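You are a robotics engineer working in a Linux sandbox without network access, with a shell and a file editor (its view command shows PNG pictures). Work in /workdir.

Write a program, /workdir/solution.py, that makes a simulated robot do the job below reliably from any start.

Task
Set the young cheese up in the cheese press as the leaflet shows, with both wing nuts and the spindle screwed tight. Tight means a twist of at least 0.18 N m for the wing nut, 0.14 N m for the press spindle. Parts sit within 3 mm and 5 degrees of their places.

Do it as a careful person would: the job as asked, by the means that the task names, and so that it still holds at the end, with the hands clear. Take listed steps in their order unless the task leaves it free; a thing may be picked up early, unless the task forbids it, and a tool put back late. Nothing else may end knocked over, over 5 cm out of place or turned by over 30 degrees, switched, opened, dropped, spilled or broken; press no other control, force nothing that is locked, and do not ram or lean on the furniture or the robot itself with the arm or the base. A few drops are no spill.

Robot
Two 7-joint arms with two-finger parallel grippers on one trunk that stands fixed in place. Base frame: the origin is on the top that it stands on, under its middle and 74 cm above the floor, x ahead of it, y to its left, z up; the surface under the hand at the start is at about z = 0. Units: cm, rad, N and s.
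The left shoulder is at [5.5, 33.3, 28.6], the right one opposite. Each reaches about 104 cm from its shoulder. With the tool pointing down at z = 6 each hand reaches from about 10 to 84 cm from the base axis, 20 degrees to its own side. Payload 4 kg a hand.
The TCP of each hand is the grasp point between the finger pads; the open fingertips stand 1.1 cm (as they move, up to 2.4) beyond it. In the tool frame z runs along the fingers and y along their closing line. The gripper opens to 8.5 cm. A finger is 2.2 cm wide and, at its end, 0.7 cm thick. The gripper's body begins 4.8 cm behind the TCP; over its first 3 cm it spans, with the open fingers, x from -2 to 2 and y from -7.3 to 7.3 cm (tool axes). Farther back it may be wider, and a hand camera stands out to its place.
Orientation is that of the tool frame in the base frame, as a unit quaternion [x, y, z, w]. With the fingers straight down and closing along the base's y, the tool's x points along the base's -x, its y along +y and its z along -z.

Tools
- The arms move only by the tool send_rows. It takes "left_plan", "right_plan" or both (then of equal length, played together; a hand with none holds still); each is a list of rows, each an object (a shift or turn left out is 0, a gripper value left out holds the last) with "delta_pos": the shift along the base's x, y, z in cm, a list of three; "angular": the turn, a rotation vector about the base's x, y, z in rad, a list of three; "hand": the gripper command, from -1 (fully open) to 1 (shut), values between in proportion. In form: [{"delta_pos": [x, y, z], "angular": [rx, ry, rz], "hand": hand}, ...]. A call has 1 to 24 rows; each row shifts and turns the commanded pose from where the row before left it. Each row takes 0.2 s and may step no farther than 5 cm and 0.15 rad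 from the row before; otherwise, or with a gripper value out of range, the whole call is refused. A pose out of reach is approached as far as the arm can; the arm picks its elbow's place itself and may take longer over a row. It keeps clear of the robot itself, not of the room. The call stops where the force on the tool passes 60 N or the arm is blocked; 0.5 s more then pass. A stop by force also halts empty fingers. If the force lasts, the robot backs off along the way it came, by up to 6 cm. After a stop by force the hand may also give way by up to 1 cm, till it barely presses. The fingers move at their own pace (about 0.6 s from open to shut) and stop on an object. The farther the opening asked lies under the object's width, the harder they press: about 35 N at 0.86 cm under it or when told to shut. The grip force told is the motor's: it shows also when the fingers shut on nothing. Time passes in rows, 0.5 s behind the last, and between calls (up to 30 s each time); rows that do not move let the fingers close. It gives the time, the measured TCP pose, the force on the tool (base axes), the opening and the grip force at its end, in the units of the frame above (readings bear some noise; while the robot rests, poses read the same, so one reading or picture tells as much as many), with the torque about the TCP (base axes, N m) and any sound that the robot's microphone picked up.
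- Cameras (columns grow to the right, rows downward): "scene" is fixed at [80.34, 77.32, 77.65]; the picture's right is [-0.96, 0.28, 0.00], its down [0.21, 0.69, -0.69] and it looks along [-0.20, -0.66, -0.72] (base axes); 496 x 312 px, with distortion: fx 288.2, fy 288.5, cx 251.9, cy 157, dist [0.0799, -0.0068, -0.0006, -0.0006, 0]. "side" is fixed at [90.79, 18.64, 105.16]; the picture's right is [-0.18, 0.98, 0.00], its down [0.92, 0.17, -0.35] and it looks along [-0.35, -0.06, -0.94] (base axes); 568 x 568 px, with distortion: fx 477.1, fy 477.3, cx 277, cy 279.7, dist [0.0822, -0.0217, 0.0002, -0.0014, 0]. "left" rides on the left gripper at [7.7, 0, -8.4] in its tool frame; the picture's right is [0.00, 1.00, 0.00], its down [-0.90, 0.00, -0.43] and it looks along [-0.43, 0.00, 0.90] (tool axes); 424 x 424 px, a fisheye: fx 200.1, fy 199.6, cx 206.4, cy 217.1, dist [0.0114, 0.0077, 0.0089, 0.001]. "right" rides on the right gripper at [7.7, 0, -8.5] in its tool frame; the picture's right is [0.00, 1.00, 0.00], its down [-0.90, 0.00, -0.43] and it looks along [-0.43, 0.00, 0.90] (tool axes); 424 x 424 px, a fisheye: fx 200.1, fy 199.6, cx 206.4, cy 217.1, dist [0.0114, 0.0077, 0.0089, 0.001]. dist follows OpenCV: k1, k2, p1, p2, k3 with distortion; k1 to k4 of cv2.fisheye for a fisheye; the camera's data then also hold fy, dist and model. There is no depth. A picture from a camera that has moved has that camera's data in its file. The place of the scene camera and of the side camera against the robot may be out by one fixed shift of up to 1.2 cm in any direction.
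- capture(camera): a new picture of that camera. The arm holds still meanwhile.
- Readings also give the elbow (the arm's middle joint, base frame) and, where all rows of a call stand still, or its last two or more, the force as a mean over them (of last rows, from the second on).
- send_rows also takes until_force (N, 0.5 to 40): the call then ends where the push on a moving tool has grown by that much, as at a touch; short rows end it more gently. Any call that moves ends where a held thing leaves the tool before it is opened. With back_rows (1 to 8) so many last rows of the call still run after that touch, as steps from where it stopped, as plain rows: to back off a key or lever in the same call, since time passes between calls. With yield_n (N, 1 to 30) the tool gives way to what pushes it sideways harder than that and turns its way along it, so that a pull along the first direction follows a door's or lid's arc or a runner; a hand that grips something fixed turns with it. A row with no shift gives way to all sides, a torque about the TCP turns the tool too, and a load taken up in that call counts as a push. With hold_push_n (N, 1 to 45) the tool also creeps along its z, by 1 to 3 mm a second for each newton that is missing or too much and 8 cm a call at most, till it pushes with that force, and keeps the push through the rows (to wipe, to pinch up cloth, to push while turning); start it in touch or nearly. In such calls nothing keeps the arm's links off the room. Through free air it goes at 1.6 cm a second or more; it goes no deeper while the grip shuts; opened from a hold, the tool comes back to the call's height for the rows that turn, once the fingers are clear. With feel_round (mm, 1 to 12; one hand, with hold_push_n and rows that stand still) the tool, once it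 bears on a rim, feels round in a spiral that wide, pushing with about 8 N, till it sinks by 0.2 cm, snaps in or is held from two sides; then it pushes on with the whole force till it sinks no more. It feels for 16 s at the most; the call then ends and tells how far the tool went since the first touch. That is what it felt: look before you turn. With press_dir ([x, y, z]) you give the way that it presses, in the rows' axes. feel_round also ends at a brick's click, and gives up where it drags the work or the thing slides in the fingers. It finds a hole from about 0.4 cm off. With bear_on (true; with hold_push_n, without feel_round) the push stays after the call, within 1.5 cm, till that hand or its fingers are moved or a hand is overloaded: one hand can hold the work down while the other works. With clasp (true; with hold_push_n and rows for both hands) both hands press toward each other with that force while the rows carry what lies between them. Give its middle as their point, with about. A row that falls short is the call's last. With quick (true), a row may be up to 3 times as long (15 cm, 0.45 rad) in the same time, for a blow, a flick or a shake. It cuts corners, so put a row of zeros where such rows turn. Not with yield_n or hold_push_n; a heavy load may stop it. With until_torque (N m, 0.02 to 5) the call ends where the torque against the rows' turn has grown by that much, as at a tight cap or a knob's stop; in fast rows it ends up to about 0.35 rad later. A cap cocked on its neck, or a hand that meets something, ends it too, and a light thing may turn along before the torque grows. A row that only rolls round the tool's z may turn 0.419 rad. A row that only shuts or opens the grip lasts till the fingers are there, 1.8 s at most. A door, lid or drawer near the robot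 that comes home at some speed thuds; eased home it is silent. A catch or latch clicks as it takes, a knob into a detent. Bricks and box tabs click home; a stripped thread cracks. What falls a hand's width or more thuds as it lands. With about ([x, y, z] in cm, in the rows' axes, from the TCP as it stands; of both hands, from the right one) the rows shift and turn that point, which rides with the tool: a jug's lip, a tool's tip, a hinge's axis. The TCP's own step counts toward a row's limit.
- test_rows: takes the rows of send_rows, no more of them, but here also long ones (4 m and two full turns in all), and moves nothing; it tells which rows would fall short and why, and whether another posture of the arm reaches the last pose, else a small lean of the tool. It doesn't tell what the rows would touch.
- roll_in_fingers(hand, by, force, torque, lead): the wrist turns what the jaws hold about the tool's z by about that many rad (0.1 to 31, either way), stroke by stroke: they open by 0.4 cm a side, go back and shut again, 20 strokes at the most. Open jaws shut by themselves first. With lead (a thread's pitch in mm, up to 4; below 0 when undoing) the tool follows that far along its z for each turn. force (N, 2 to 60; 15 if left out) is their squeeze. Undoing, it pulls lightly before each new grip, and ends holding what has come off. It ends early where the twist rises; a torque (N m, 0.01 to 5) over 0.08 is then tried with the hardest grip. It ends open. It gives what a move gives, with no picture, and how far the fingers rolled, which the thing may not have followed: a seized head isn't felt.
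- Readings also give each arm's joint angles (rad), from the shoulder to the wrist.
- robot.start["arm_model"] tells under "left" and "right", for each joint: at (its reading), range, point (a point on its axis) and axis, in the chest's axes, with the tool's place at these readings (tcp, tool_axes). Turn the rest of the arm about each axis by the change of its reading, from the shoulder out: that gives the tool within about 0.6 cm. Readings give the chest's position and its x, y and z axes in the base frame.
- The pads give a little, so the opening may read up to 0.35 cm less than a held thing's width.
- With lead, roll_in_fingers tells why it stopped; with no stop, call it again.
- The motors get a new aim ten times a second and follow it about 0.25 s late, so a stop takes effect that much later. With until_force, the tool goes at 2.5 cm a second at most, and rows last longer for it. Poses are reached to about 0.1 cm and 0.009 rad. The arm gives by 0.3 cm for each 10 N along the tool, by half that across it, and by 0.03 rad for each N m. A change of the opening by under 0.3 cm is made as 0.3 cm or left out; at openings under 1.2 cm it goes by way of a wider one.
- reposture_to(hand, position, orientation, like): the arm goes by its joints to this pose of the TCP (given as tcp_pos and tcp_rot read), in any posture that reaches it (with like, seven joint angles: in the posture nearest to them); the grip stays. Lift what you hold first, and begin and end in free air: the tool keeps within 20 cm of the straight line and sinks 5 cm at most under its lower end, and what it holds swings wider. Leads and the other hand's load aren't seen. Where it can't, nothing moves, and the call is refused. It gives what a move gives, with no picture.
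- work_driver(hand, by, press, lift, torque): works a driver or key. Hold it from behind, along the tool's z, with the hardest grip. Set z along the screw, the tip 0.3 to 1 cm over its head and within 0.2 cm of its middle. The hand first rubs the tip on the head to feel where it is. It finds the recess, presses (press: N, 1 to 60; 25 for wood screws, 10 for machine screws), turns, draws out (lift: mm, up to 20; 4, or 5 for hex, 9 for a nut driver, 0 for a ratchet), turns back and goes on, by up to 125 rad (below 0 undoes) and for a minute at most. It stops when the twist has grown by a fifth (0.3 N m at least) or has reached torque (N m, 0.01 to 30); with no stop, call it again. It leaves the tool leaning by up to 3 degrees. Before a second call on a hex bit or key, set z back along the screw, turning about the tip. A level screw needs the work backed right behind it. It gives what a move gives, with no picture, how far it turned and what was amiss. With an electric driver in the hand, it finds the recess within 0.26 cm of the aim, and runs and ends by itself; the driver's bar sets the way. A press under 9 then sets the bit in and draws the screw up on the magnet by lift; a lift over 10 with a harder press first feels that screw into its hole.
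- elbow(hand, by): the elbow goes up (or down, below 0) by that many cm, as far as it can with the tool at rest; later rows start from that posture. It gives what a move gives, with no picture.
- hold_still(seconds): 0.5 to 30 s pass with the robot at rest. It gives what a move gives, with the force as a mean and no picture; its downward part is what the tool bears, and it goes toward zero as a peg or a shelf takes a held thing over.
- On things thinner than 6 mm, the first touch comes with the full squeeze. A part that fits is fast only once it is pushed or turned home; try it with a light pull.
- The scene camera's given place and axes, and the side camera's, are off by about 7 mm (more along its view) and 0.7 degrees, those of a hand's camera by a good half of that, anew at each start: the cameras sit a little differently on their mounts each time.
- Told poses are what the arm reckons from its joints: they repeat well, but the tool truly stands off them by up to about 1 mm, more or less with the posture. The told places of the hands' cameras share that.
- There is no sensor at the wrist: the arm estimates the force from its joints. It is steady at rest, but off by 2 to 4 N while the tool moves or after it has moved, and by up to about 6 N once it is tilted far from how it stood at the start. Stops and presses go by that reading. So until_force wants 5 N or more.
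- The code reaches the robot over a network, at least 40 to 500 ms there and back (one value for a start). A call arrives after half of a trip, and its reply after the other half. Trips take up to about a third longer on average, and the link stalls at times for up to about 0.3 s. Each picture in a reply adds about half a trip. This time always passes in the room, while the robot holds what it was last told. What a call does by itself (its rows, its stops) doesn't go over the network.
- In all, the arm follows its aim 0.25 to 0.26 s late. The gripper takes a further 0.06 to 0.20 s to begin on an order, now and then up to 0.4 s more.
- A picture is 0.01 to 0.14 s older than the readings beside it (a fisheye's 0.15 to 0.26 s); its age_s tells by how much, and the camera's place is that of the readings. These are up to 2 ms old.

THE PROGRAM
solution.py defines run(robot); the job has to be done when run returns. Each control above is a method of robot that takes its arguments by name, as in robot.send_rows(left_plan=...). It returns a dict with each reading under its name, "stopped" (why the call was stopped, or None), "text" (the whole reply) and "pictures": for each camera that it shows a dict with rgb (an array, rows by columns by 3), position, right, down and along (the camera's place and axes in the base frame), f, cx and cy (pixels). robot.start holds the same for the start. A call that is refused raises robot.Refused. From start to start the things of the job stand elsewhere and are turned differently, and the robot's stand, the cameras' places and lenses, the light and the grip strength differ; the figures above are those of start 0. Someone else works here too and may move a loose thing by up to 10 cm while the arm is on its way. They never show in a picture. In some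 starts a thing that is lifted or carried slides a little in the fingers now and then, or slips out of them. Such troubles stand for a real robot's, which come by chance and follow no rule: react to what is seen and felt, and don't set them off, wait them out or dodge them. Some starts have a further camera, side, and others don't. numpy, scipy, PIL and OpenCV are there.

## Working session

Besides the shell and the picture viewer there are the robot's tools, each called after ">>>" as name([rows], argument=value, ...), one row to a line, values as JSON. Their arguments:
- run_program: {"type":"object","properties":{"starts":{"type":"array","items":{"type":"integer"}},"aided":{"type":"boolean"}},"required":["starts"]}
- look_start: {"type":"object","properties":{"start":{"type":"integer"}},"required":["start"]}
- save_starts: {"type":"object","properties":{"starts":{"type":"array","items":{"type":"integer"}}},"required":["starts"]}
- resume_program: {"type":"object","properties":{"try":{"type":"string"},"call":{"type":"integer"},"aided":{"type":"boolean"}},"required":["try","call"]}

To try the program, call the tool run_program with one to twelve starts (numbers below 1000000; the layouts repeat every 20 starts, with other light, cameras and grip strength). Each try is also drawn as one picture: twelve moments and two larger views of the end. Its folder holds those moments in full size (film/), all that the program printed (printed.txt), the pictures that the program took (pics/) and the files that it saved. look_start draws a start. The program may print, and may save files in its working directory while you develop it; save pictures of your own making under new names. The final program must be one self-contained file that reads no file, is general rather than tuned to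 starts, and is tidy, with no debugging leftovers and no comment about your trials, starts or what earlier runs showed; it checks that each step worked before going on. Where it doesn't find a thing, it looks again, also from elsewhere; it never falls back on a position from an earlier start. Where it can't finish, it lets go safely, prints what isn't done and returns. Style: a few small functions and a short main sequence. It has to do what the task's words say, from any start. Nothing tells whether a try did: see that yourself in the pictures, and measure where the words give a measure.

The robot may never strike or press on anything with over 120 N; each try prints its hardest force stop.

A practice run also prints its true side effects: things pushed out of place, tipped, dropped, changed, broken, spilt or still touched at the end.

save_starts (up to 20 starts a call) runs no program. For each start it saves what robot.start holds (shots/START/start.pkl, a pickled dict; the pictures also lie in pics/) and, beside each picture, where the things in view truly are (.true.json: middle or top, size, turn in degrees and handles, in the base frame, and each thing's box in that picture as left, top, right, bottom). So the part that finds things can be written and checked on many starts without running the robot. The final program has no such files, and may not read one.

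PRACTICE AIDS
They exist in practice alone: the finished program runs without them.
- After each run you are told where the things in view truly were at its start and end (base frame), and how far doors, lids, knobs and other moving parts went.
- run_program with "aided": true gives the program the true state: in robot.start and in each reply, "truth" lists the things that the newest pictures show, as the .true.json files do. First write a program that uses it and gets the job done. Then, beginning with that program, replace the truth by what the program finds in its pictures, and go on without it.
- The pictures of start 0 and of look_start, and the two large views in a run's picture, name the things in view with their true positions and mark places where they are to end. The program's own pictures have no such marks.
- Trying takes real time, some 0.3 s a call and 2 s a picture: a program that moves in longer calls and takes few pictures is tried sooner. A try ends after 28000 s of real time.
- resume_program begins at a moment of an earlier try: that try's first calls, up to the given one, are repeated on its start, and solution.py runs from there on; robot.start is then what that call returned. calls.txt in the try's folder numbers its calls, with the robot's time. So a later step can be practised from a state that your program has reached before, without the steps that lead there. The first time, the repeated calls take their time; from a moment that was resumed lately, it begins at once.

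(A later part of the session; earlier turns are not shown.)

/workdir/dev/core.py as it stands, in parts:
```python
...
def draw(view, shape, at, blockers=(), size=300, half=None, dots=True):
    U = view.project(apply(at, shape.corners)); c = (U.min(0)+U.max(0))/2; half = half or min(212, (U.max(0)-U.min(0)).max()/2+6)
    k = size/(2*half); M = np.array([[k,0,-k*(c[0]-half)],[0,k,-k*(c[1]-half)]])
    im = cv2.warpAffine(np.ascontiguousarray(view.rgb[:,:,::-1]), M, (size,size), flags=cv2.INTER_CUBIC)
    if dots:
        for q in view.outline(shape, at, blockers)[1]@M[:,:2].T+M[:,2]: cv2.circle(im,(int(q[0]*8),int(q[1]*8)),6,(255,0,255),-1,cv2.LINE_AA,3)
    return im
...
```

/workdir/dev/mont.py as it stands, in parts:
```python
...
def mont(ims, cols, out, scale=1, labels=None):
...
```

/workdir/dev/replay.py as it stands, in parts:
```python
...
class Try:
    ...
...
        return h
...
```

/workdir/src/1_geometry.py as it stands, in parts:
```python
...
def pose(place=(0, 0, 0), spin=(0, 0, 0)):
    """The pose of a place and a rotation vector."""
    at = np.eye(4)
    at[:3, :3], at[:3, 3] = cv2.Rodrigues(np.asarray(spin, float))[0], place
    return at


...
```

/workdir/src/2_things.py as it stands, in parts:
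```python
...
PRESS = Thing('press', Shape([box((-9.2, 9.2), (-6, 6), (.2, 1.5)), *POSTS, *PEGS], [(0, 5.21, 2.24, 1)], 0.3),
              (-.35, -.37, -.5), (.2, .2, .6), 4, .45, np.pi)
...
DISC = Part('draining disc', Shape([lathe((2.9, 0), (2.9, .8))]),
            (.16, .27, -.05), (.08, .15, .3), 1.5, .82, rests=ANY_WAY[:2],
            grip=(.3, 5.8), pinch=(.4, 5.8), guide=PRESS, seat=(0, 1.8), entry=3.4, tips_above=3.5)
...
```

```bash
cd /workdir && grep -n "" runs/021_start0/dev.txt | sed -n '1,400p' | cut -c1-170 | awk 'NR>=150' | head -260
```

```text
150:  recheck crossbar [-0.06 -0.15  0.01] 0.4 0.62
151:in place? crossbar [-0.06 -0.02 -0.03] 0.4
152:[331/77][334/78][337/79]  guess wing nut [58.29 51.93  0.83] 1 0.56
153:in place? wing nut [ 47.39  -9.53 -12.99] 1.1
154:in place? wing nut [ 47.39  -9.53 -12.99] 1.1
155:roomiest wing nut 3.91 [58.29 51.88  3.68  0.02 -0.    0.    0.93]
156:[344/80]  recheck wing nut [ 0.    0.02 -0.  ] 1.6 0.56
157:  last view 0.57
158:[347/81]  recheck wing nut [-0.02  0.    0.01] 1.8 0.57
159:  last view 0.64
160:closed wing nut 1.81
161:roomiest wing nut 0.99 [43.57  5.83 17.41 -0.01  0.01  0.    1.58]
162:[354/82]  held [-0.   0.1 -0. ] [1.58 0.67 0.13] 0.55
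163:  slid [-0.52  0.12  0.67] [ 1.04  0.63 -0.19] 0.54
164:  recheck press [ 0.    0.01 -0.08] 0.0 0.83
165:[357/83]  held [-0.   -0.01  0.02] [0.33 0.21 0.46] 0.51
166:  slid [-0.49  0.    0.6 ] [ 0.37 -2.39  0.65] 0.53
167:  recheck press [-0.03 -0.    0.01] 0.0 0.83
168:[360/84]  held [-0.   -0.04 -0.01] [-0.48 -0.27  0.57] 0.59
169:  slid [-0.49 -0.02  0.65] [-0.39 -2.52  0.59] 0.63
170:  recheck press [-0.01  0.   -0.05] 0.0 0.83
171:settle [ 0.02  0.02 -0.01] [-0.14 -0.25  0.11]
172:inserted wing nut 0 True 0.39
173:[365/85]  held [-0.    0.02 -0.03] [ 0.69  0.71 -0.58] 0.55
174:  slid [-0.5   0.04  0.61] [ 0.45  0.11 -0.41] 0.53
175:  recheck press [ 0.03 -0.01  0.03] 0.0 0.81
176:[368/86]  held [-0.   -0.01  0.01] [ 0.47  0.55 -0.21] 0.53
177:  slid [-0.48  0.01  0.63] [-0.11 -0.49 -0.21] 0.54
178:  recheck press [ 0.01  0.01 -0.01] 0.0 0.8
179:[371/87]  held [-0.  0. -0.] [-0.76  0.02  0.7 ] 0.61
180:  slid [-0.43  0.01  0.58] [-0.66 -0.42  0.84] 0.59
181:  recheck press [-0.02 -0.   -0.01] 0.0 0.81
182:settle [-0.09  0.   -0.03] [0.31 0.19 0.23]
183:inserted wing nut 1 True 0.16
184:[386/88][389/89][392/90]  recheck press [ 0.04 -0.    0.07] 0.0 0.79
185:  recheck wing nut [-0.02 -0.17  0.07] 1.2 0.59
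186:in place? wing nut [-0.03  0.02  0.75] 1.2
187:in place? wing nut [-0.03  0.02  0.75] 1.2
188:roomiest wing nut 1.2 [43.52  5.87 17.39 -0.    0.    0.   -1.57]
189:[398/91]  recheck wing nut [-0.01 -0.02  0.01] 1.0 0.59
190:  last view 0.59
191:[401/92]  recheck wing nut [ 0.01 -0.02  0.01] 1.4 0.59
192:  last view 0.68
193:closed wing nut 1.81
194:  stroke 0 [ 0.  0. -0.] -0.05 -0.06 1.81 False
195:  stroke 1 [ 0.04  0.03 -0.08] 0.01 0.07 1.81 False
196:  stroke 2 [0.05 0.07 0.08] 0.06 -0.07 1.81 False
197:  stroke 3 [ 0.12  0.17 -0.12] -0.05 -0.02 1.81 False
198:  stroke 4 [0.09 0.1  0.11] 0.04 0.01 1.66 False
199:  stroke 5 [ 0.31  0.33 -0.07] 0.05 -0.02 1.66 False
200:  stroke 6 [-0.04 -0.42  0.04] -0.07 0.03 1.66 False
201:  stroke 7 [-1.18 -1.04  0.08] -0.02 0.0 1.7 False
202:  stroke 8 [ 0.46 -0.41 -0.08] -0.25 0.06 0.41 True
203:    twist 0.37    twist 0.38    twist 0.38    twist 0.37    twist 0.45    twist 0.4    twist 0.47    twist 0.44    twist 0.47    twist 0.49    twist 0.59[436/93][439/
204:  guess press [43.17 12.5   0.  ] 0 0.65
205:  recheck wing nut [-0.02 -0.08  0.09] 8.1 0.02
206:  guess wing nut [42.04  5.57 14.05] 1 0.6
207:in place? wing nut [-0.03 -0.01  0.25] 1.4
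208:[447/96][450/97][453/98]  guess wing nut [53.   29.57  0.83] 6 0.56
209:in place? wing nut [ 11.36  -6.84 -12.98] 6.2
210:in place? wing nut [ 11.36  -6.84 -12.98] 6.2
211:roomiest wing nut 3.54 [52.88 29.29  3.66  0.1  -0.04  0.    0.85]
212:[459/99]  recheck wing nut [-0.06 -0.05  0.03] 2.6 0.56
213:  last view 0.59
214:[462/100]  recheck wing nut [-0.01 -0.    0.03] 1.9 0.54
215:  last view 0.61
216:closed wing nut 1.81
217:roomiest wing nut 1.03 [44.4  19.41 17.4   0.02  0.   -0.    1.49]
218:[468/101]  held [-0.    0.03 -0.  ] [-0.41 -0.17  0.71] 0.42
219:  slid [-0.44  0.03  0.62] [ 0.29 -1.73  0.9 ] 0.54
220:  recheck press [ 0.   -0.12 -0.07] 0.0 0.8
221:[471/102]  held [-0.    0.01  0.01] [-0.25 -0.38 -0.15] 0.43
222:  slid [-0.41  0.01  0.58] [ 0.19 -1.46 -0.02] 0.47
223:  recheck press [-0.01 -0.1  -0.07] 0.0 0.8
224:[474/103]  held [-0.    0.02 -0.03] [ 0.09 -0.22 -0.4 ] 0.52
225:  slid [-0.51  0.02  0.69] [ 0.53 -0.34 -0.47] 0.56
226:  recheck press [ 0.01 -0.02 -0.04] 0.0 0.81
227:settle [-0.    0.03  0.02] [-0.12 -0.05  0.07]
228:inserted wing nut 0 True 0.56
229:[485/104]  held [-0.   -0.01 -0.  ] [ 0.07 -0.44  0.43] 0.41
230:  slid [-0.44 -0.    0.58] [0.34 2.66 0.36] 0.45
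231:  recheck press [ 0.02  0.07 -0.01] 0.0 0.82
232:[488/105]  held [-0.   -0.01  0.  ] [ 0.54 -0.4  -0.53] 0.37
233:  slid [-0.49 -0.01  0.7 ] [ 0.62  3.35 -0.39] 0.41
234:  recheck press [-0.01 -0.03 -0.02] 0.0 0.77
235:[491/106]  held [-0.    0.02 -0.04] [ 0.42 -0.25 -0.44] 0.52
236:  slid [-0.46  0.03  0.6 ] [ 0.31  3.34 -0.45] 0.57
237:  recheck press [-0.01 -0.04 -0.01] 0.0 0.81
238:settle [-0.02 -0.02  0.07] [0.02 0.42 0.27]
239:inserted wing nut 1 True 0.57
240:[498/107]  held [ 0.   -0.08  0.08] [-1.16 -0.52  0.14] 0.28
241:  slid [-0.65 -0.06  0.92] [-0.89 10.82  0.21] 0.36
242:  recheck press [-0.01  0.06  0.01] 0.0 0.78
243:[501/108]  held [0.   0.02 0.05] [ 0.09 -0.24 -0.75] 0.31
244:  slid [-0.7   0.05  0.86] [-0.56  2.4  -0.97] 0.29
245:  recheck press [0.02 0.02 0.02] 0.0 0.79
246:[504/109]  held [-0.    0.   -0.04] [-0.25  0.3   0.49] 0.23
247:  slid [ 0.79 -0.04  1.79] [  0.21 -26.06  -2.32] 0.16
248:  recheck press [-0.02 -0.04  0.01] 0.0 0.82
249:settle [-0.05  0.02 -0.01] [ 0.23 -0.1  -0.05]
250:inserted wing nut 2 True 0.43
251:[515/110]  held [0.   0.03 0.05] [-0.1  -0.17 -0.92] 0.25
252:  slid [-0.7   0.06  0.88] [ 0.25  2.7  -0.76] 0.25
253:  recheck press [ 0.02  0.04 -0.  ] 0.0 0.78
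254:[518/111]  held [ 0.    0.03 -0.04] [ 0.15  0.11 -0.88] 0.3
255:  slid [-0.61  0.06  0.64] [ 0.18  7.51 -1.22] 0.37
256:  recheck press [-0.   -0.02  0.02] 0.0 0.78
257:[521/112]  held [-0.   -0.02  0.  ] [-0.47 -0.05  2.8 ] 0.2
258:  slid [ 0.77 -0.06  1.69] [ -0.16 -28.1    0.36] 0.19
259:Trying the wing nut again: the wing nut is not to be seen in the fingers
260:[537/113][540/114][543/115]  guess wing nut [51.96 32.62  0.85] 3 0.58
261:in place? wing nut [ 14.43  -5.25 -12.79] 2.8
262:in place? wing nut [ 14.43  -5.25 -12.79] 2.8
263:roomiest wing nut 3.8 [51.91 32.49  3.7   0.05 -0.02  0.    0.75]
264:[550/116]  recheck wing nut [ 0.01 -0.    0.02] 2.5 0.57
265:  last view 0.63
266:[553/117]  recheck wing nut [-0.01  0.02 -0.02] 3.2 0.58
267:  last view 0.66
268:closed wing nut 1.81
269:roomiest wing nut 1.04 [44.42 19.29 17.14 -0.01  0.01  0.    1.49]
270:[559/118]  held [-0.    0.01 -0.03] [ 0.54  0.2  -0.6 ] 0.43
271:  slid [-0.56  0.02  0.73] [ 0.45 -0.01 -0.61] 0.37
272:  recheck press [ 0.02 -0.04 -0.01] 0.0 0.76
273:[562/119]  held [-0.   -0.02  0.03] [ 0.46 -0.16 -0.46] 0.39
274:  slid [-0.47 -0.    0.68] [ 0.49  0.57 -0.03] 0.43
275:  recheck press [-0.03  0.   -0.01] 0.0 0.76
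276:[565/120]  held [-0.    0.03  0.02] [-0.22  0.1   0.87] 0.49
277:  slid [-0.53  0.03  0.68] [0.03 0.28 0.79] 0.56
278:  recheck press [ 0.01 -0.03 -0.01] 0.0 0.79
279:settle [ 0.02  0.03 -0.01] [ 0.26 -0.08 -0.03]
280:inserted wing nut 0 True 0.69
281:[576/121]  held [-0.   -0.02 -0.08] [ 0.61 -0.53 -0.48] 0.37
282:  slid [-0.48 -0.01  0.61] [ 0.24 -0.97 -0.64] 0.41
283:  recheck press [0.01 0.04 0.02] 0.0 0.75
284:[579/122]  held [ 0.   -0.02  0.06] [ 0.41 -0.16  0.03] 0.4
285:  slid [-0.5  -0.    0.79] [-0.24 -0.08 -0.25] 0.41
286:  recheck press [ 0.   -0.01 -0.02] 0.0 0.78
287:[582/123]  held [-0.    0.03 -0.1 ] [-0.48 -0.14  0.45] 0.53
288:  slid [-0.48  0.04  0.55] [-0.71 -0.72  0.24] 0.56
289:  recheck press [-0.01 -0.04  0.02] 0.0 0.78
290:settle [0.03 0.01 0.09] [-0.22 -0.16  0.12]
291:inserted wing nut 1 True 0.79
292:[587/124]  held [ 0.   -0.02  0.07] [ 0.06  0.85 -0.47] 0.42
293:  slid [-0.48 -0.    0.75] [-0.28  3.16 -0.25] 0.44
294:  recheck press [-0.01  0.04 -0.03] 0.0 0.78
295:[590/125]  held [-0.   -0.01 -0.02] [0.22 0.84 0.07] 0.41
296:  slid [-0.56  0.01  0.74] [-0.17  2.51  0.19] 0.42
297:  recheck press [-0.   -0.02 -0.01] 0.0 0.78
298:[593/126]  held [-0.    0.04  0.  ] [-0.44 -0.29  0.25] 0.54
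299:  slid [-0.51  0.04  0.75] [-0.26 -0.88  0.28] 0.58
300:  recheck press [ 0.01 -0.01  0.  ] 0.0 0.79
301:settle [-0.08 -0.01  0.06] [ 0.17 -0.07 -0.24]
302:inserted wing nut 2 True 0.75
303:[604/127]  held [-0.    0.01 -0.04] [-0.34  0.66  0.02] 0.48
304:  slid [-0.5  -0.    0.64] [ 0.33  2.7  -0.29] 0.46
305:  recheck press [-0.01  0.03  0.03] 0.0 0.77
306:[607/128]  held [-0.   -0.01  0.03] [-0.14  0.42 -0.03] 0.47
307:  slid [-0.53 -0.02  0.74] [ 0.43  1.84 -0.11] 0.49
308:  recheck press [ 0.02  0.01 -0.01] 0.0 0.75
309:[610/129]  held [-0.   -0.01 -0.02] [-0.18  1.29 -0.15] 0.55
310:  slid [-0.53 -0.01  0.7 ] [ 0.49  0.42 -0.28] 0.59
311:  recheck press [-0.02 -0.04  0.01] 0.0 0.8
312:settle [-0.   -0.04  0.07] [-0.07 -0.03 -0.2 ]
313:inserted wing nut 3 True 0.77
314:Trying the wing nut again: the wing nut would not go in
315:[632/130][635/131][638/132]  guess wing nut [51.97 32.44  0.85] 2 0.59
316:in place? wing nut [ 14.31  -5.44 -12.77] 1.5
317:in place? wing nut [ 14.31  -5.44 -12.77] 1.5
318:roomiest wing nut 3.87 [51.99 32.37  3.7   0.03  0.   -0.    1.18]
319:[645/133]  recheck wing nut [0.01 0.   0.01] 1.6 0.59
320:  last view 0.6
321:[648/134]  recheck wing nut [-0.01  0.01  0.01] 1.7 0.61
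322:  last view 0.69
323:closed wing nut 1.81
324:roomiest wing nut 1.01 [44.36 19.14 17.25  0.    0.   -0.    1.5 ]
325:[654/135]  held [-0.    0.04 -0.05] [-0.11 -0.08  4.4 ] 0.45
326:  slid [-0.58  0.07  0.67] [-0.7   1.62  4.49] 0.52
327:  recheck press [0.01 0.03 0.01] 0.0 0.78
328:[657/136]  held [-0.    0.   -0.04] [-0.34  0.    0.  ] 0.42
329:  slid [-0.52  0.    0.69] [-0.01  3.02 -0.08] 0.43
330:  recheck press [-0.01  0.01 -0.01] 0.0 0.79
331:[660/137]  held [0.   0.02 0.06] [ 0.18 -0.15  0.06] 0.51
332:  slid [-0.59  0.04  0.88] [-0.22  2.44  0.08] 0.53
333:  recheck press [ 0.02 -0.02  0.  ] 0.0 0.79
334:settle [ 0.04 -0.02  0.  ] [ 0.07  0.21 -0.12]
335:inserted wing nut 0 True 0.69
336:[671/138]  held [-0.   -0.01 -0.07] [-0.31  0.82  0.38] 0.39
337:  slid [-0.57  0.01  0.7 ] [-0.13  1.93  0.51] 0.47
338:  recheck press [-0.    0.01  0.  ] 0.0 0.78
339:[674/139]  held [-0.   -0.01  0.04] [-0.17  0.43 -0.28] 0.42
340:  slid [-0.53 -0.01  0.77] [ 0.2   1.55 -0.16] 0.46
341:  recheck press [-0.01  0.02 -0.02] 0.0 0.79
342:[677/140]  held [-0.    0.   -0.06] [ 0.28 -0.03  0.17] 0.54
343:  slid [-0.55  0.01  0.66] [0.38 0.36 0.48] 0.56
344:  recheck press [-0.01 -0.07  0.03] 0.0 0.8
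345:settle [0.02 0.01 0.06] [-0.17  0.09 -0.39]
346:inserted wing nut 1 True 0.74
347:[682/141]  held [-0.    0.02  0.05] [-0.34 -0.03  0.39] 0.49
348:  slid [-0.48  0.04  0.72] [-0.32 -0.44  0.57] 0.55
349:  recheck press [0.02 0.06 0.01] 0.0 0.74
350:[685/142]  held [-0.   -0.04  0.  ] [-0.05 -0.09  0.  ] 0.45
351:  slid [-0.55 -0.02  0.7 ] [-0.61  2.58  0.07] 0.55
352:  recheck press [-0.   -0.04 -0.  ] 0.0 0.77
353:[688/143]  held [-0.    0.01 -0.05] [ 0.4  -0.04 -0.13] 0.56
354:  slid [-0.54  0.03  0.64] [-0.25  2.51 -0.19] 0.59
355:  recheck press [-0.01 -0.   -0.02] 0.0 0.81
356:settle [0.03 0.02 0.06] [-0.41  0.09  0.07]
357:inserted wing nut 2 True 0.75
358:[693/144]  held [-0.  0.  0.] [-0.13  0.82  0.72] 0.49
359:  slid [-0.49  0.02  0.69] [-0.38  2.86  0.7 ] 0.54
360:  recheck press [-0.    0.03 -0.  ] 0.0 0.8
361:[696/145]  held [-0.   -0.01 -0.03] [-0.09  0.8  -0.06] 0.47
362:  slid [-0.49  0.01  0.68] [-0.24  2.22  0.14] 0.56
363:  recheck press [-0.01 -0.03 -0.02] 0.0 0.79
364:[699/146]  held [-0.    0.03  0.02] [ 0.34  0.55 -0.44] 0.6
365:  slid [-0.49  0.05  0.68] [ 0.08  3.1  -0.49] 0.55
366:  recheck press [0.01 0.   0.03] 0.0 0.81
367:settle [0.01 0.   0.06] [ 0.14 -0.48 -0.  ]
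368:inserted wing nut 3 True 0.75
369:Trying the wing nut again: the wing nut would not go in
370:[721/147][724/148][727/149]  guess wing nut [51.96 32.53  0.83] 2 0.58
371:in place? wing nut [ 14.4   -5.35 -12.8 ] 1.6
372:in place? wing nut [ 14.4   -5.35 -12.8 ] 1.6
373:roomiest wing nut 3.89 [51.94 32.45  3.68  0.03 -0.01  0.    1.13]
374:[734/150]  recheck wing nut [ 0.01 -0.    0.  ] 1.8 0.59
375:  last view 0.6
376:[737/151]  recheck wing nut [-0.02  0.01  0.01] 1.8 0.59
377:  last view 0.62
378:closed wing nut 1.81
379:roomiest wing nut 1.07 [44.31 19.14 17.25  0.    0.   -0.    1.5 ]
380:[743/152]  held [-0.   -0.03  0.04] [ 0.34  0.13 -0.57] 0.39
381:  slid [-0.52 -0.04  0.71] [ 0.66  2.21 -0.75] 0.35
382:  recheck press [ 0.01  0.03 -0.01] 0.0 0.76
383:[746/153]  held [-0.   -0.01 -0.02] [ 0.51 -0.07 -0.44] 0.37
384:  slid [-0.49  0.01  1.06] [ -0.12 -12.93  -0.27] 0.22
385:  recheck press [-0.02 -0.01 -0.01] 0.0 0.78
386:[749/154]  held [-0.   -0.01  0.01] [-0.41 -0.25  0.27] 0.51
387:  slid [-0.49 -0.01  0.69] [-0.13 -1.81  0.01] 0.52
388:  recheck press [-0.01 -0.01 -0.01] 0.0 0.8
389:settle [ 0.02  0.02 -0.03] [-0.26  0.05 -0.41]
390:inserted wing nut 0 True 0.53
391:[754/155]  held [-0.    0.02 -0.01] [ 0.61  0.4  -0.18] 0.43
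392:  slid [-0.49  0.03  1.49] [ -0.63 -21.17  -0.76] 0.25
393:  recheck press [0.01 0.01 0.03] 0.0 0.77
394:[757/156]  held [-0.   -0.02  0.01] [0.32 0.32 0.02] 0.41
395:  slid [-0.47 -0.01  0.64] [0.38 2.72 0.36] 0.39
396:  recheck press [ 0.01 -0.01 -0.01] 0.0 0.78
397:[760/157]  held [-0.    0.   -0.01] [-0.29 -0.14  0.44] 0.49
398:  slid [-0.5  -0.    0.67] [ 0.01 -1.7   0.15] 0.51
399:  recheck press [-0.02 -0.04  0.01] 0.0 0.82
400:settle [-0.04  0.01 -0.01] [-0.04  0.01 -0.26]
```

```bash
cd /workdir && cat dev/replay.py dev/core.py dev/l1.py build.py | head -200; ls runs/021_start0
```

```text
"""Try(dir): .view(n) = View of shot n (1-based), .state(n) sets THINGS as they were at that shot, .truth(n)"""
from core import *
import core
from PIL import Image
def _dev(*a, **k): print(*[round(float(x), 2) if isinstance(x, (float, np.floating)) else x for x in a], **k)
core.dev = dev = _dev
class Try:
    def __init__(s, d):
        d = glob.glob('runs/%s*' % d)[0]; s.L = pickle.load(open(d+'/log.pkl','rb')); s.looks = s.L['looks']; s.calls = s.L['calls']
        s.pics = sorted((f for f in glob.glob(d+'/pics/*.png') if not os.path.basename(f).startswith('000')), key=lambda f: int(os.path.basename(f).split('_')[0]))
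        s.hands = {}; TABLE[:] = s.L['table']
        for side in ('left', 'right'):
            h = s.hands[side] = Hand(types.SimpleNamespace(start=s.L['start']), side); l = [l for l in s.looks if l['side'] == side][-1]; h.mount, h.tint = l['mount'], l['tint']
    def view(s, n):
        l = s.looks[n-1]; p = dict(s.calls[l['call']-1][2]['pictures'][l['side']], rgb=np.array(Image.open(s.pics[n-1]).convert('RGB')))
        return View(s.hands[l['side']], p, [(grip_solid(l['width']), l['tool'])])
    def state(s, n):
        l = s.looks[n-1]; h = s.hands[l['side']]; h.tool, h.width, h.hold, h.part = l['tool'], l['width'], l['hold'], None if l['part'] is None else THINGS[l['part']]
        for t, (at, f) in zip(THINGS, l['things']): t.at, t.fitted = None if at is None else at.copy(), f
        return h
    def truth(s, n): return s.calls[s.looks[n-1]['call']-1][2].get('truth', [])
import glob, os, pickle, types, time
_root = os.path.dirname(os.path.dirname(os.path.abspath(__file__)))
for _f in sorted(glob.glob(_root+'/src/*.py')): exec(compile(open(_f).read(), _f, 'exec'))
from mont import mont
np.set_printoptions(suppress=True, linewidth=170, precision=2)
class FakeHand:
    def __init__(s): s.mount = np.eye(4); s.tint = np.zeros(3)
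def grip_solid(w): return Solid([box(*b.T) for b in gripper_boxes(w)[:-1]])
def dataset(pat='runs/012_start*'):
    out = {}
    for f in sorted(glob.glob(pat)):
        d = pickle.load(open(f+'/log.pkl','rb')); d['hands'] = {'left':FakeHand(),'right':FakeHand()}; S = grip_solid(8.5)
        for l in d['log']:
            T = np.eye(4); T[:3,:3] = l['R']; T[:3,3] = l['p']; l['tool'] = T
            l['view'] = View(d['hands'][l['side']], l['pic'], [(S, T)])
        for side in ('left','right'):
            L = [l for l in d['log'] if l['side']==side]; M = [inv(l['tool'])@l['view'].told for l in L]
            C = pose(np.mean([m[:3,3] for m in M],0), np.mean([spin_of(m) for m in M],0))
            for l in L: l['tool'] = l['view'].told@inv(C)
        out[int(f.split('start')[-1])] = d
    return out
def draw(view, shape, at, blockers=(), size=300, half=None, dots=True):
    U = view.project(apply(at, shape.corners)); c = (U.min(0)+U.max(0))/2; half = half or min(212, (U.max(0)-U.min(0)).max()/2+6)
    k = size/(2*half); M = np.array([[k,0,-k*(c[0]-half)],[0,k,-k*(c[1]-half)]])
    im = cv2.warpAffine(np.ascontiguousarray(view.rgb[:,:,::-1]), M, (size,size), flags=cv2.INTER_CUBIC)
    if dots:
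        for q in view.outline(shape, at, blockers)[1]@M[:,:2].T+M[:,2]: cv2.circle(im,(int(q[0]*8),int(q[1]*8)),6,(255,0,255),-1,cv2.LINE_AA,3)
    return im
def fit_dims(make, dims, items, fixed=(), reach=1.0):
    """one GN step on dimensions; items = [(view, pose, blockers)]"""
    from scipy.spatial import cKDTree
    S = make(**dims); keys = [k for k in dims if k not in fixed]; f = lambda s: np.c_[s.points, s.faces[0]+s.faces[1], np.abs(s.tangents)]
    Ds = []
    for k in keys:
        S2 = make(**{**dims, k: dims[k]+0.003}); D = S2.points[cKDTree(f(S2)).query(f(S))[1]]-S.points
        D -= S.tangents*(D*S.tangents).sum(1)[:,None]; D[norm(D,axis=1)>0.012] = 0; Ds.append(D/0.003)
    tree = cKDTree(S.points); J=[]; d=[]; w=[]
    for view, at, bl in items:
        P,u,n,g,_ = view.outline(S, at, bl)
        if not len(P): continue
        i = tree.query(apply(inv(at),P))[1]; a,b = view.seek(u,n,reach); d.append(a); w.append(b)
        J.append(np.array([(D[i]*(g@at[:3,:3])).sum(1) for D in Ds]).T)
    J=np.vstack(J); d=np.concatenate(d); w0=np.concatenate(w); dz=np.zeros(len(keys))
    for _ in range(5):
        W=J.T*w0/(1+(2*(d-J@dz)/reach)**2); dz=np.linalg.solve(W@J+np.eye(len(keys))*400, W@d)
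    return {**dims, **{k: dims[k]+v for k,v in zip(keys,dz)}}, np.median(np.abs(d))
NAMES={'press':'cheese press','leaflet':'cheese press leaflet','mould':'cheese mould','cheese':'young cheese','follower':'wooden follower','spindle':'press spindle'}
def truths(T,thing): return [t for t in T if t['name']==NAMES.get(thing.name,thing.name)]
def centre(thing,at): c=thing.shape.corners; return apply(at,(c.min(0)+c.max(0))/2)
def nearest_truth(T,thing,at): return min(truths(T,thing),key=lambda t:norm(t['centre']-centre(thing,at)))
import pickle,sys,numpy as np
from scipy.spatial.transform import Rotation
np.set_printoptions(suppress=True,precision=2,linewidth=170)
L=pickle.load(open(sys.argv[1]+'/log.pkl','rb')); side=sys.argv[2]; last=None
for i,(n,k,r) in enumerate(L['calls'],1):
    if isinstance(r,str) or n=='capture': continue
    p=np.array(r[side+'_tcp_pos']); R=Rotation.from_quat(r[side+'_tcp_rot']).as_matrix()
    if int(sys.argv[3])<=i<=int(sys.argv[4]):
        rows=k.get(side+'_plan',[]); d=sum((np.array(x.get('delta_pos',[0,0,0])) for x in rows),np.zeros(3))
        print(i,n[:4],len(rows),'t%.0f'%r['t'],'cmd',d,'got',p-last,'at',p,'reach %.1f'%np.linalg.norm(p-30.5*R[:,2]-[5.5,33.3*(1 if side=='left' else -1),28.6]),'F',np.array(r[side+'_force']).round(0),'q4 %.2f'%r[side+'_joint angles'][3],(r['stopped'] or '')[30:60])
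    last=p
if len(sys.argv)>5: print(L['start']['arm_model'][side])
import glob, sys
s = ''.join(open(f).read() for f in sorted(glob.glob('src/*.py')))
if 'final' in sys.argv: s = ''.join(l for l in s.splitlines(True) if not l.rstrip().endswith('#dev'))
else: s += open('dev/footer.py').read()
open('solution.py', 'w').write(s); compile(s, 'solution.py', 'exec'); print(len(s.splitlines()), 'lines')
calls.txt
dev.txt
film
film.png
log.pkl
pics
printed.txt
solution.py
```

```bash
cd /workdir && cat dev/mont.py && cat > dev/n1.py <<'E'
from replay import *
T = Try('021_start0'); ims=[]
for n in (84, 87, 103, 106, 123,126):
    h = T.state(n); v = T.view(n); part = h.part
    part.at = h.tool @ h.hold
    stud = PRESS.at @ pose([part.seat[0],0,15])
    print(n, h.side, 'nut', part.at[:3,3], 'stud', stud[:3,3], 'tool', h.tool[:3,3], 'mount', h.mount[:3,3])
    tr = T.truth(n)
    for t in tr:
        if t['name'] in ('wing nut','cheese press'): print('   ', t['name'], {k: np.round(v_,2) for k,v_ in t.items() if k in ('centre','turn','size','tilt')})
    ims.append(draw(v, part.shape, part.at, half=45, dots=False))
    im = draw(v, part.shape, part.at, half=45)
    ims.append(im)
mont(ims, 4, 'tmp/a.png') if False else cv2.imwrite('tmp/a.png', np.vstack([np.hstack(ims[i:i+4]) for i in range(0,12,4)]))
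print(tr[0])
E
export OMP_NUM_THREADS=1; python3 dev/n1.py
```

```text
import sys,cv2,numpy as np
def mont(ims, cols, out, scale=1, labels=None):
    ims=[cv2.resize(i,None,fx=scale,fy=scale,interpolation=cv2.INTER_CUBIC if scale>1 else cv2.INTER_AREA) if scale!=1 else i.copy() for i in ims]
    H=max(i.shape[0] for i in ims); W=max(i.shape[1] for i in ims)
    rows=(len(ims)+cols-1)//cols
    M=np.zeros((rows*H,cols*W,3),np.uint8)
    for k,i in enumerate(ims):
        i=np.ascontiguousarray(i)
        if labels: cv2.putText(i,str(labels[k]),(3,14),0,0.5,(0,0,0),3); cv2.putText(i,str(labels[k]),(3,14),0,0.5,(255,255,255),1)
        M[k//cols*H:k//cols*H+i.shape[0],k%cols*W:k%cols*W+i.shape[1]]=i
    cv2.imwrite(out,M)
if __name__=='__main__':
    out,cols,scale=sys.argv[1],int(sys.argv[2]),float(sys.argv[3])
    fs=sys.argv[4:]
    mont([cv2.imread(f) for f in fs],cols,out,scale,[f.split('/')[-1] for f in fs])
84 left nut [43.49  5.85 15.54] stud [43.49  5.89 14.95] tool [43.46  5.92 18.4 ] mount [-0.25 -0.08 -0.08]
    cheese press {'centre': array([44.3, 12.9,  7.5]), 'size': array([18.4, 12. , 15. ]), 'tilt': np.int64(0)}
    wing nut {'centre': array([52.9, 29.5,  1.9]), 'size': array([4. , 1.8, 2.1]), 'tilt': np.int64(0)}
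    wing nut {'centre': array([43.5,  5.9, 16.6]), 'size': array([4. , 1.8, 2.1]), 'tilt': np.int64(3)}
87 left nut [43.55  5.92 15.51] stud [43.51  5.9  14.92] tool [43.52  6.   18.33] mount [-0.25 -0.08 -0.08]
    cheese press {'centre': array([44.3, 12.9,  7.5]), 'size': array([18.4, 12. , 15. ]), 'tilt': np.int64(0)}
    wing nut {'centre': array([52.9, 29.5,  1.9]), 'size': array([4. , 1.8, 2.1]), 'tilt': np.int64(0)}
    wing nut {'centre': array([43.6,  6. , 16.5]), 'size': array([4. , 1.8, 2.1]), 'tilt': np.int64(4)}
103 left nut [44.29 19.22 15.46] stud [44.3  19.18 14.87] tool [44.33 19.22 18.32] mount [-0.25 -0.08 -0.08]
    cheese press {'centre': array([43.1, 12.6,  7.5]), 'size': array([18.4, 12. , 15. ]), 'tilt': np.int64(0)}
    wing nut {'centre': array([44.3, 19.3, 16.5]), 'size': array([4. , 1.8, 2.1]), 'tilt': np.int64(1)}
    wing nut {'centre': array([42. ,  5.7, 15.1]), 'size': array([4. , 1.8, 2.1]), 'tilt': np.int64(0)}
106 left nut [44.31 19.24 15.38] stud [44.32 19.2  14.79] tool [44.33 19.22 18.21] mount [-0.25 -0.08 -0.08]
    cheese press {'centre': array([43.1, 12.6,  7.5]), 'size': array([18.4, 12. , 15. ]), 'tilt': np.int64(0)}
    wing nut {'centre': array([44.3, 19.3, 16.4]), 'size': array([4. , 1.8, 2.1]), 'tilt': np.int64(1)}
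    wing nut {'centre': array([42. ,  5.7, 15.1]), 'size': array([4. , 1.8, 2.1]), 'tilt': np.int64(0)}
123 left nut [44.32 19.21 15.41] stud [44.33 19.19 14.81] tool [44.35 19.28 18.16] mount [-0.25 -0.08 -0.08]
    cheese press {'centre': array([43.2, 12.6,  7.5]), 'size': array([18.4, 12. , 15. ]), 'tilt': np.int64(0)}
    wing nut {'centre': array([44.4, 19.2, 16.4]), 'size': array([4. , 1.8, 2.1]), 'tilt': np.int64(2)}
    wing nut {'centre': array([42. ,  5.7, 15.1]), 'size': array([4. , 1.8, 2.1]), 'tilt': np.int64(0)}
126 left nut [44.34 19.19 15.36] stud [44.32 19.18 14.79] tool [44.37 19.3  18.05] mount [-0.25 -0.08 -0.08]
    cheese press {'centre': array([43.2, 12.6,  7.5]), 'size': array([18.4, 12. , 15. ]), 'tilt': np.int64(0)}
    wing nut {'centre': array([44.4, 19.2, 16.3]), 'size': array([4. , 1.8, 2.1]), 'tilt': np.int64(3)}
    wing nut {'centre': array([42. ,  5.7, 15.1]), 'size': array([4. , 1.8, 2.1]), 'tilt': np.int64(0)}
{'name': 'cheese press', 'centre': [43.2, 12.6, 7.5], 'size': [18.4, 12.0, 15.0], 'yaw': -100.0, 'tilt': 0, 'foot_top_z': [0.0, 15.0]}
```

View /workdir/tmp/a.png

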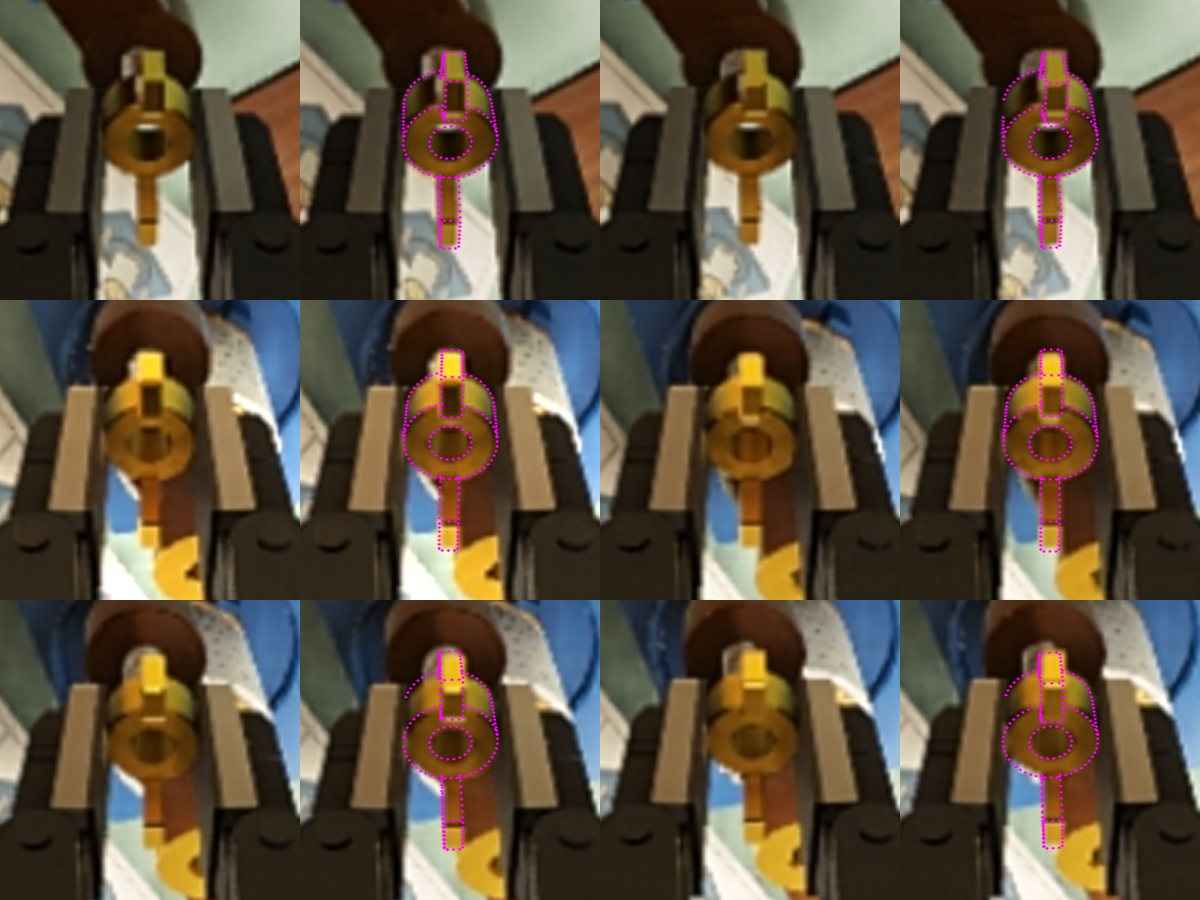

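```bash
cd /workdir && awk '/guess wing nut|closed wing/{f=1} f' runs/021_start4/dev.txt | grep -v "slid\|recheck press\|  held\|last view" | awk '!(prev==$0){print} {prev=$0}' | cut -c1-200 | sed -n '8,200p' | awk '/closed wing/{f=1} f' | head -90
```

```text
closed wing nut 4.0
[373/85]  recheck wing nut [-0.06  0.02  0.02] 63.7 0.62
[376/86]  recheck wing nut [-0.12 -0.05 -0.  ] 64.3 0.59
closed wing nut 1.81
roomiest wing nut 1.07 [39.65 -9.76 17.47  0.07  0.03 -0.    1.52]
settle [ 0.06 -0.03  0.05] [-0.3  -0.26 -0.05]
inserted wing nut 0 True 0.12
  recheck wing nut [ 0.1   0.01 -0.06] 2.0 0.59
in place? wing nut [-0.01  0.03  0.73] 2.0
roomiest wing nut 1.22 [39.46 -9.66 17.36 -0.   -0.    0.    1.56]
[418/93]  recheck wing nut [ 0.03 -0.    0.01] 1.2 0.59
[421/94]  recheck wing nut [-0.01  0.    0.01] 1.2 0.59
closed wing nut 1.81
  stroke 0 [ 0.07 -0.01  0.  ] 0.11 0.05 1.81 False
  stroke 1 [0.07 0.01 0.02] -0.05 -0.07 1.81 False
  stroke 2 [ 0.12 -0.06 -0.01] 0.01 -0.01 1.81 False
  stroke 3 [ 0.13 -0.11  0.04] 0.05 0.05 1.81 False
  stroke 4 [-0.06 -0.33 -0.13] 0.06 -0.03 1.81 False
  stroke 5 [-0.1  -0.43  0.02] -0.03 -0.07 1.81 False
  stroke 6 [-0.06 -0.23  0.06] -0.07 0.16 1.81 True
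    twist 0.25    twist 0.31    twist 0.22    twist 0.22    twist 0.25    twist 0.27    twist 0.29    twist 0.33    twist 0.28    twist 0.28    twist 0.23    twist 0.22    twist 0.18    twist 0.19    
  stroke 8 [ 0.03 -0.06 -0.11] 0.08 0.21 1.7 False
  stroke 9 [ 0.08 -0.09  0.05] -0.05 -0.04 1.66 False
  stroke 10 [-0.24 -0.16 -0.09] -0.13 0.08 1.7 True
    twist 0.31    twist 0.38    twist 0.39    twist 0.38    twist 0.38    twist 0.43    twist 0.29    twist 0.3    twist 0.33    twist 0.34    twist 0.41    twist 0.41    twist 0.4    twist 0.31    tw
  recheck wing nut [-0.   -0.04 -0.04] 4.9 0.35
in place? wing nut [ 0.02  0.02 -0.07] 4.9
[514/98][517/99][520/100]  guess wing nut [52.34 43.56  1.57] 129 0.69
in place? wing nut [ 39.54 -15.01 -13.83] 128.7
roomiest wing nut 3.12 [52.35 44.81  2.56 -0.   -0.01  0.    1.31]
[526/101]  recheck wing nut [ 0.02 -0.    0.02] 128.4 0.68
[529/102]  recheck wing nut [ 0.02 -0.    0.02] 128.2 0.69
closed wing nut 4.0
[545/104]  recheck wing nut [-0.03  0.02  0.01] 64.8 0.6
[548/105]  recheck wing nut [-0.05 -0.01  0.01] 65.4 0.62
closed wing nut 1.81
roomiest wing nut 1.01 [39.05  4.25 17.38  0.02  0.01 -0.    1.56]
settle [-0.02  0.   -0.  ] [-0.33  0.1  -0.38]
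inserted wing nut 0 False -0.21
TEXT heard: thud
  recheck wing nut [ 0.01  0.3  -0.03] 5.0 0.08
  guess wing nut [40.58  3.36 14.34] 82 0.21
  guess wing nut [69.92 38.9   0.41] 27 0.33
  guess wing nut [70.26 38.94  0.58] 25 0.29
  guess wing nut [48.4  -3.88  0.8 ] 89 0.47
  recheck wing nut [-0.03 -0.03 -0.16] 90.4 0.6
in place? wing nut [ -9.29  -8.45 -14.14] 90.4
Trying the wing nut again: there is no room for the gripper at the wing nut
  recheck wing nut [-0.06  0.04  0.02] 90.7 0.59
in place? wing nut [ -9.27  -8.43 -14.12] 90.7
Trying the wing nut again: there is no room for the gripper at the wing nut
  recheck wing nut [ 0.05  0.   -0.03] 91.1 0.6
in place? wing nut [ -9.29  -8.44 -14.14] 91.1
Trying the wing nut again: there is no room for the gripper at the wing nut
  recheck wing nut [-0.04 -0.01  0.05] 90.4 0.6
in place? wing nut [ -9.29  -8.43 -14.09] 90.4
Trying the wing nut again: there is no room for the gripper at the wing nut
  recheck wing nut [ 0.   -0.03  0.04] 88.6 0.6
in place? wing nut [ -9.32  -8.41 -14.02] 88.6
Trying the wing nut again: there is no room for the gripper at the wing nut
  recheck wing nut [-0.02  0.05 -0.12] 89.4 0.61
in place? wing nut [ -9.27  -8.4  -14.17] 89.4
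Trying the wing nut again: there is no room for the gripper at the wing nut
  recheck wing nut [ 0.02 -0.04  0.01] 89.4 0.6
in place? wing nut [ -9.33  -8.41 -14.13] 89.4
Trying the wing nut again: there is no room for the gripper at the wing nut
  recheck wing nut [ 0.02 -0.02  0.1 ] 88.6 0.64
in place? wing nut [ -9.34  -8.42 -14.01] 88.6
Trying the wing nut again: there is no room for the gripper at the wing nut
Gave up: the wing nut could not be fitted. Not done: wing nut, spindle
```

```bash
cd /workdir && grep -n -B14 -A8 "Trying" runs/021_start1/dev.txt | cut -c1-170 | head -80; grep -n -B8 -A6 "Trying the drain" runs/021_start4/dev.txt | cut -c1-170 | head -40
```

```text
23-  guess wing nut [40.7  38.74  4.22] 157 0.33
24-  guess wing nut [69.53 43.97  0.8 ] 70 0.17
25-  guess wing nut [42.84 46.56  1.72] 18 0.25
26-  guess wing nut [49.01 51.69  1.46] 145 0.2
27-  guess wing nut [ 57.29 -14.04   2.38] 98 0.38
28-  guess wing nut [56.65 -6.45  0.45] 93 0.17
29-[72/19][75/20][78/21]  guess draining disc [54.96 -9.23  1.7 ] 0 0.97
30-in place? draining disc [  4.54 -23.61  -0.1 ] 0.2
31-roomiest draining disc 2.07 [54.97 -9.22  3.99 -0.    0.    0.   -0.87]
32-[84/22]  recheck draining disc [ 0.02 -0.01 -0.  ] 1.7 0.96
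33-  last view 0.94
34-[87/23]  recheck draining disc [-0.   -0.01 -0.03] 1.1 0.94
35-  last view 0.86
36-closed draining disc 0.0
37:Trying the draining disc again: the fingers read 0.0 cm on the draining disc
38-[98/24][101/25][104/26]  guess draining disc [ 54.32 -10.85   1.73] 2 0.96
39-in place? draining disc [  3.47 -25.    -0.07] 1.5
40-roomiest draining disc 1.57 [ 54.27 -10.88   4.01   0.01  -0.02   0.    -0.71]
41-[111/27]  recheck draining disc [ 0.01 -0.02 -0.01] 1.5 0.96
42-  last view 0.97
43-[114/28]  recheck draining disc [ 0.01  0.   -0.05] 1.1 0.94
44-  last view 0.86
45-closed draining disc 5.8
--
344-[830/146]  recheck spindle [-0.01  0.12 -0.01] 1.1 0.65
345-  last view 0.67
346-[833/147]  recheck spindle [-0.    0.05  0.03] 1.5 0.68
347-  last view 0.77
348-closed spindle 4.64
349-  stroke 0 [ 0.01 -0.11 -0.  ] 0.25 0.14 4.64 False
350-  stroke 1 [ 0.   -0.13  0.1 ] 0.22 0.11 4.6 False
351-  stroke 2 [ 0.02 -0.14 -0.13] 0.19 0.23 4.64 False
352-  stroke 3 [ 0.13 -0.14  0.11] 0.03 0.14 4.6 False
353-  stroke 4 [ 0.28 -0.12 -0.01] 0.03 0.07 4.6 False
354-  stroke 5 [ 0.47 -0.12  0.04] -0.02 0.04 4.96 False
355-  stroke 6 [-0.18  0.4  -0.04] 0.09 0.17 4.88 False
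356-  stroke 7 [-1.59  1.26  0.25] -0.01 0.08 4.96 False
357-STOP 851 stopped in row 5 (right hand): the held thing left the tool; the commanded pose is now the measured one
358:Trying the spindle again: stopped in row 5 (right hand): the held thing left the tool; the commanded pose is now the measured one
359-[860/148][863/149][866/150]  recheck press [-0.36  0.55 -0.02] 0.0 0.22
360-  guess press [42.23 13.64  0.  ] 0 0.55
361-  recheck spindle [-0.47  0.05 -0.19] 3.3 0.0
362-  guess spindle [42.23 13.51 10.75] 0 0.66
363-in place? spindle [-0.07 -0.01  0.3 ] 0.3
364-in place? spindle [-0.07 -0.01  0.3 ] 0.3
365-roomiest spindle 3.42 [42.2  13.53 18.87 -0.   -0.    0.   -0.32]
366-[871/151]  recheck spindle [-0.    0.16 -0.01] 1.2 0.65
15-[72/19][75/20][78/21]  guess draining disc [ 56.13 -27.13   1.75] 1 0.97
16-in place? draining disc [-24.85 -16.2   -0.05] 1.0
17-roomiest draining disc 2.06 [ 56.11 -27.09   4.03  -0.02  -0.01   0.    -0.49]
18-[84/22]  recheck draining disc [ 0.02 -0.01 -0.01] 1.5 0.96
19-  last view 0.95
20-[87/23]  recheck draining disc [ 0.    0.01 -0.02] 1.6 0.94
21-  last view 0.87
22-STOP 88 stopped in row 1 (right hand): the held thing left the tool; the commanded pose is now the measured one
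23:Trying the draining disc again: stopped in row 1 (right hand): the held thing left the tool; the commanded pose is now the measured one
24-[98/24][101/25][104/26]  guess draining disc [ 56.   -28.3    1.73] 0 0.97
25-in place? draining disc [-26.03 -16.04  -0.07] 0.3
26-roomiest draining disc 2.63 [ 55.99 -28.31   4.02   0.01  -0.     0.    -0.67]
27-[111/27]  recheck draining disc [ 0.02  0.01 -0.01] 1.1 0.97
28-  last view 0.97
29-[114/28]  recheck draining disc [ 0.    0.   -0.02] 0.8 0.95
```

```bash
cd /workdir && cat > dev/n2.py <<'E'
from replay import *
ims=[]
for run in ('021_start1','021_start4'):
    T = Try(run)
    for n in (20, 22, 23, 24):
        h = T.state(n); v = T.view(n)
        tr = [t for t in T.truth(n) if t['name']=='draining disc']; print(run, n, DISC.at[:3,3], h.tool[:3,3], h.width, tr)
        ims.append(draw(v, DISC.shape, DISC.at, half=100, dots=False))
    for i in range(85,90):
        n,k,r = T.calls[i-1]
        if n!='capture': print(i, k, r['right_tcp_pos'], r['right_force'], r['right_grip_width'], r['right_finger_force'], r['stopped'])
mont(ims,4,'tmp/a.png')
E
export OMP_NUM_THREADS=1; python3 dev/n2.py | cut -c1-300
```

```text
021_start1 20 [55.01 -9.19  1.71] [55.08 -9.18 11.08] 8.53 [{'name': 'draining disc', 'centre': [55.0, -9.3, 2.0], 'size': [5.8, 5.8, 0.8], 'yaw': 98.0, 'tilt': 0, 'foot_top_z': [1.6, 2.4]}]
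021_start1 22 [54.96 -9.23  1.7 ] [54.99 -9.19  8.97] 7.21 [{'name': 'draining disc', 'centre': [55.0, -9.3, 2.0], 'size': [5.8, 5.8, 0.8], 'yaw': 98.0, 'tilt': 0, 'foot_top_z': [1.6, 2.4]}]
021_start1 23 [54.98 -9.23  1.7 ] [55.03 -9.24  4.04] 7.21 [{'name': 'draining disc', 'centre': [55.0, -9.3, 2.0], 'size': [5.8, 5.8, 0.8], 'yaw': 98.0, 'tilt': 0, 'foot_top_z': [1.6, 2.4]}]
021_start1 24 [54.98 -9.24  1.67] [54.96 -9.22 11.16] 8.48 [{'name': 'draining disc', 'centre': [54.3, -10.9, 2.0], 'size': [5.8, 5.8, 0.8], 'yaw': 96.0, 'tilt': 0, 'foot_top_z': [1.6, 2.4]}]
85 {'right_plan': [{'delta_pos': [0.002462691440932474, -0.002359515485672148, -0.21405609600391884], 'angular': [0.0004255402389292132, 0.0011246428592105743, -0.00020813094091515943]}, {'delta_pos': [0.006492550162469968, -0.00622054082586132, -0.564329707646694], 'angular': [0.0011207692784186145
86 {'seconds': 0.5} [55.03, -9.24, 4.04] [0.5, -0.7, 1.3] 7.21 0.0 None
88 {'right_plan': [{'hand': 1.0}, {}]} [55.29, -9.04, 4.79] [0.6, 1.9, 9.8] 0.0 19.1 None
89 {'left_plan': [{'hand': -1.0}, {}]} [55.29, -9.04, 4.79] [0.6, 1.9, 9.8] 0.0 19.0 None
021_start4 20 [ 56.13 -27.17   1.77] [ 56.14 -27.2   11.09] 8.51 [{'name': 'draining disc', 'centre': [56.1, -27.1, 2.0], 'size': [5.8, 5.8, 0.8], 'yaw': 87.0, 'tilt': 0, 'foot_top_z': [1.6, 2.4]}]
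021_start4 22 [ 56.13 -27.13   1.75] [ 56.13 -27.01   9.12] 7.22 [{'name': 'draining disc', 'centre': [56.1, -27.1, 2.0], 'size': [5.8, 5.8, 0.8], 'yaw': 87.0, 'tilt': 0, 'foot_top_z': [1.6, 2.4]}]
021_start4 23 [ 56.14 -27.13   1.74] [ 56.15 -27.15   4.01] 7.22 [{'name': 'draining disc', 'centre': [56.1, -27.1, 2.0], 'size': [5.8, 5.8, 0.8], 'yaw': 87.0, 'tilt': 0, 'foot_top_z': [1.6, 2.4]}]
021_start4 24 [ 56.15 -27.13   1.72] [ 56.2  -27.14  11.24] 8.51 [{'name': 'draining disc', 'centre': [55.9, -28.3, 2.0], 'size': [5.8, 5.8, 0.8], 'yaw': 80.0, 'tilt': 0, 'foot_top_z': [1.6, 2.4]}]
85 {'right_plan': [{'delta_pos': [0.0031656974719211917, -0.005228778073156803, -0.21886618963257298], 'angular': [0.0006610266071360224, 0.0011492468384989465, 1.5879552075896617e-05]}, {'delta_pos': [0.008345929698691634, -0.013784960374685795, -0.577010863576783], 'angular': [0.001742827490382949
86 {'seconds': 0.5} [56.15, -27.15, 4.01] [1.0, -2.2, 0.1] 7.22 0.1 None
88 {'right_plan': [{'hand': 1.0}, {}]} [56.63, -27.37, 5.43] [-0.4, 0.1, 20.6] 2.29 17.4 stopped in row 1 (right hand): the held thing left the tool; the commanded pose is now the measured one
89 {'left_plan': [{'hand': -1.0}, {}]} [56.65, -27.33, 5.42] [0.2, 0.4, 10.4] 2.15 26.3 None
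```

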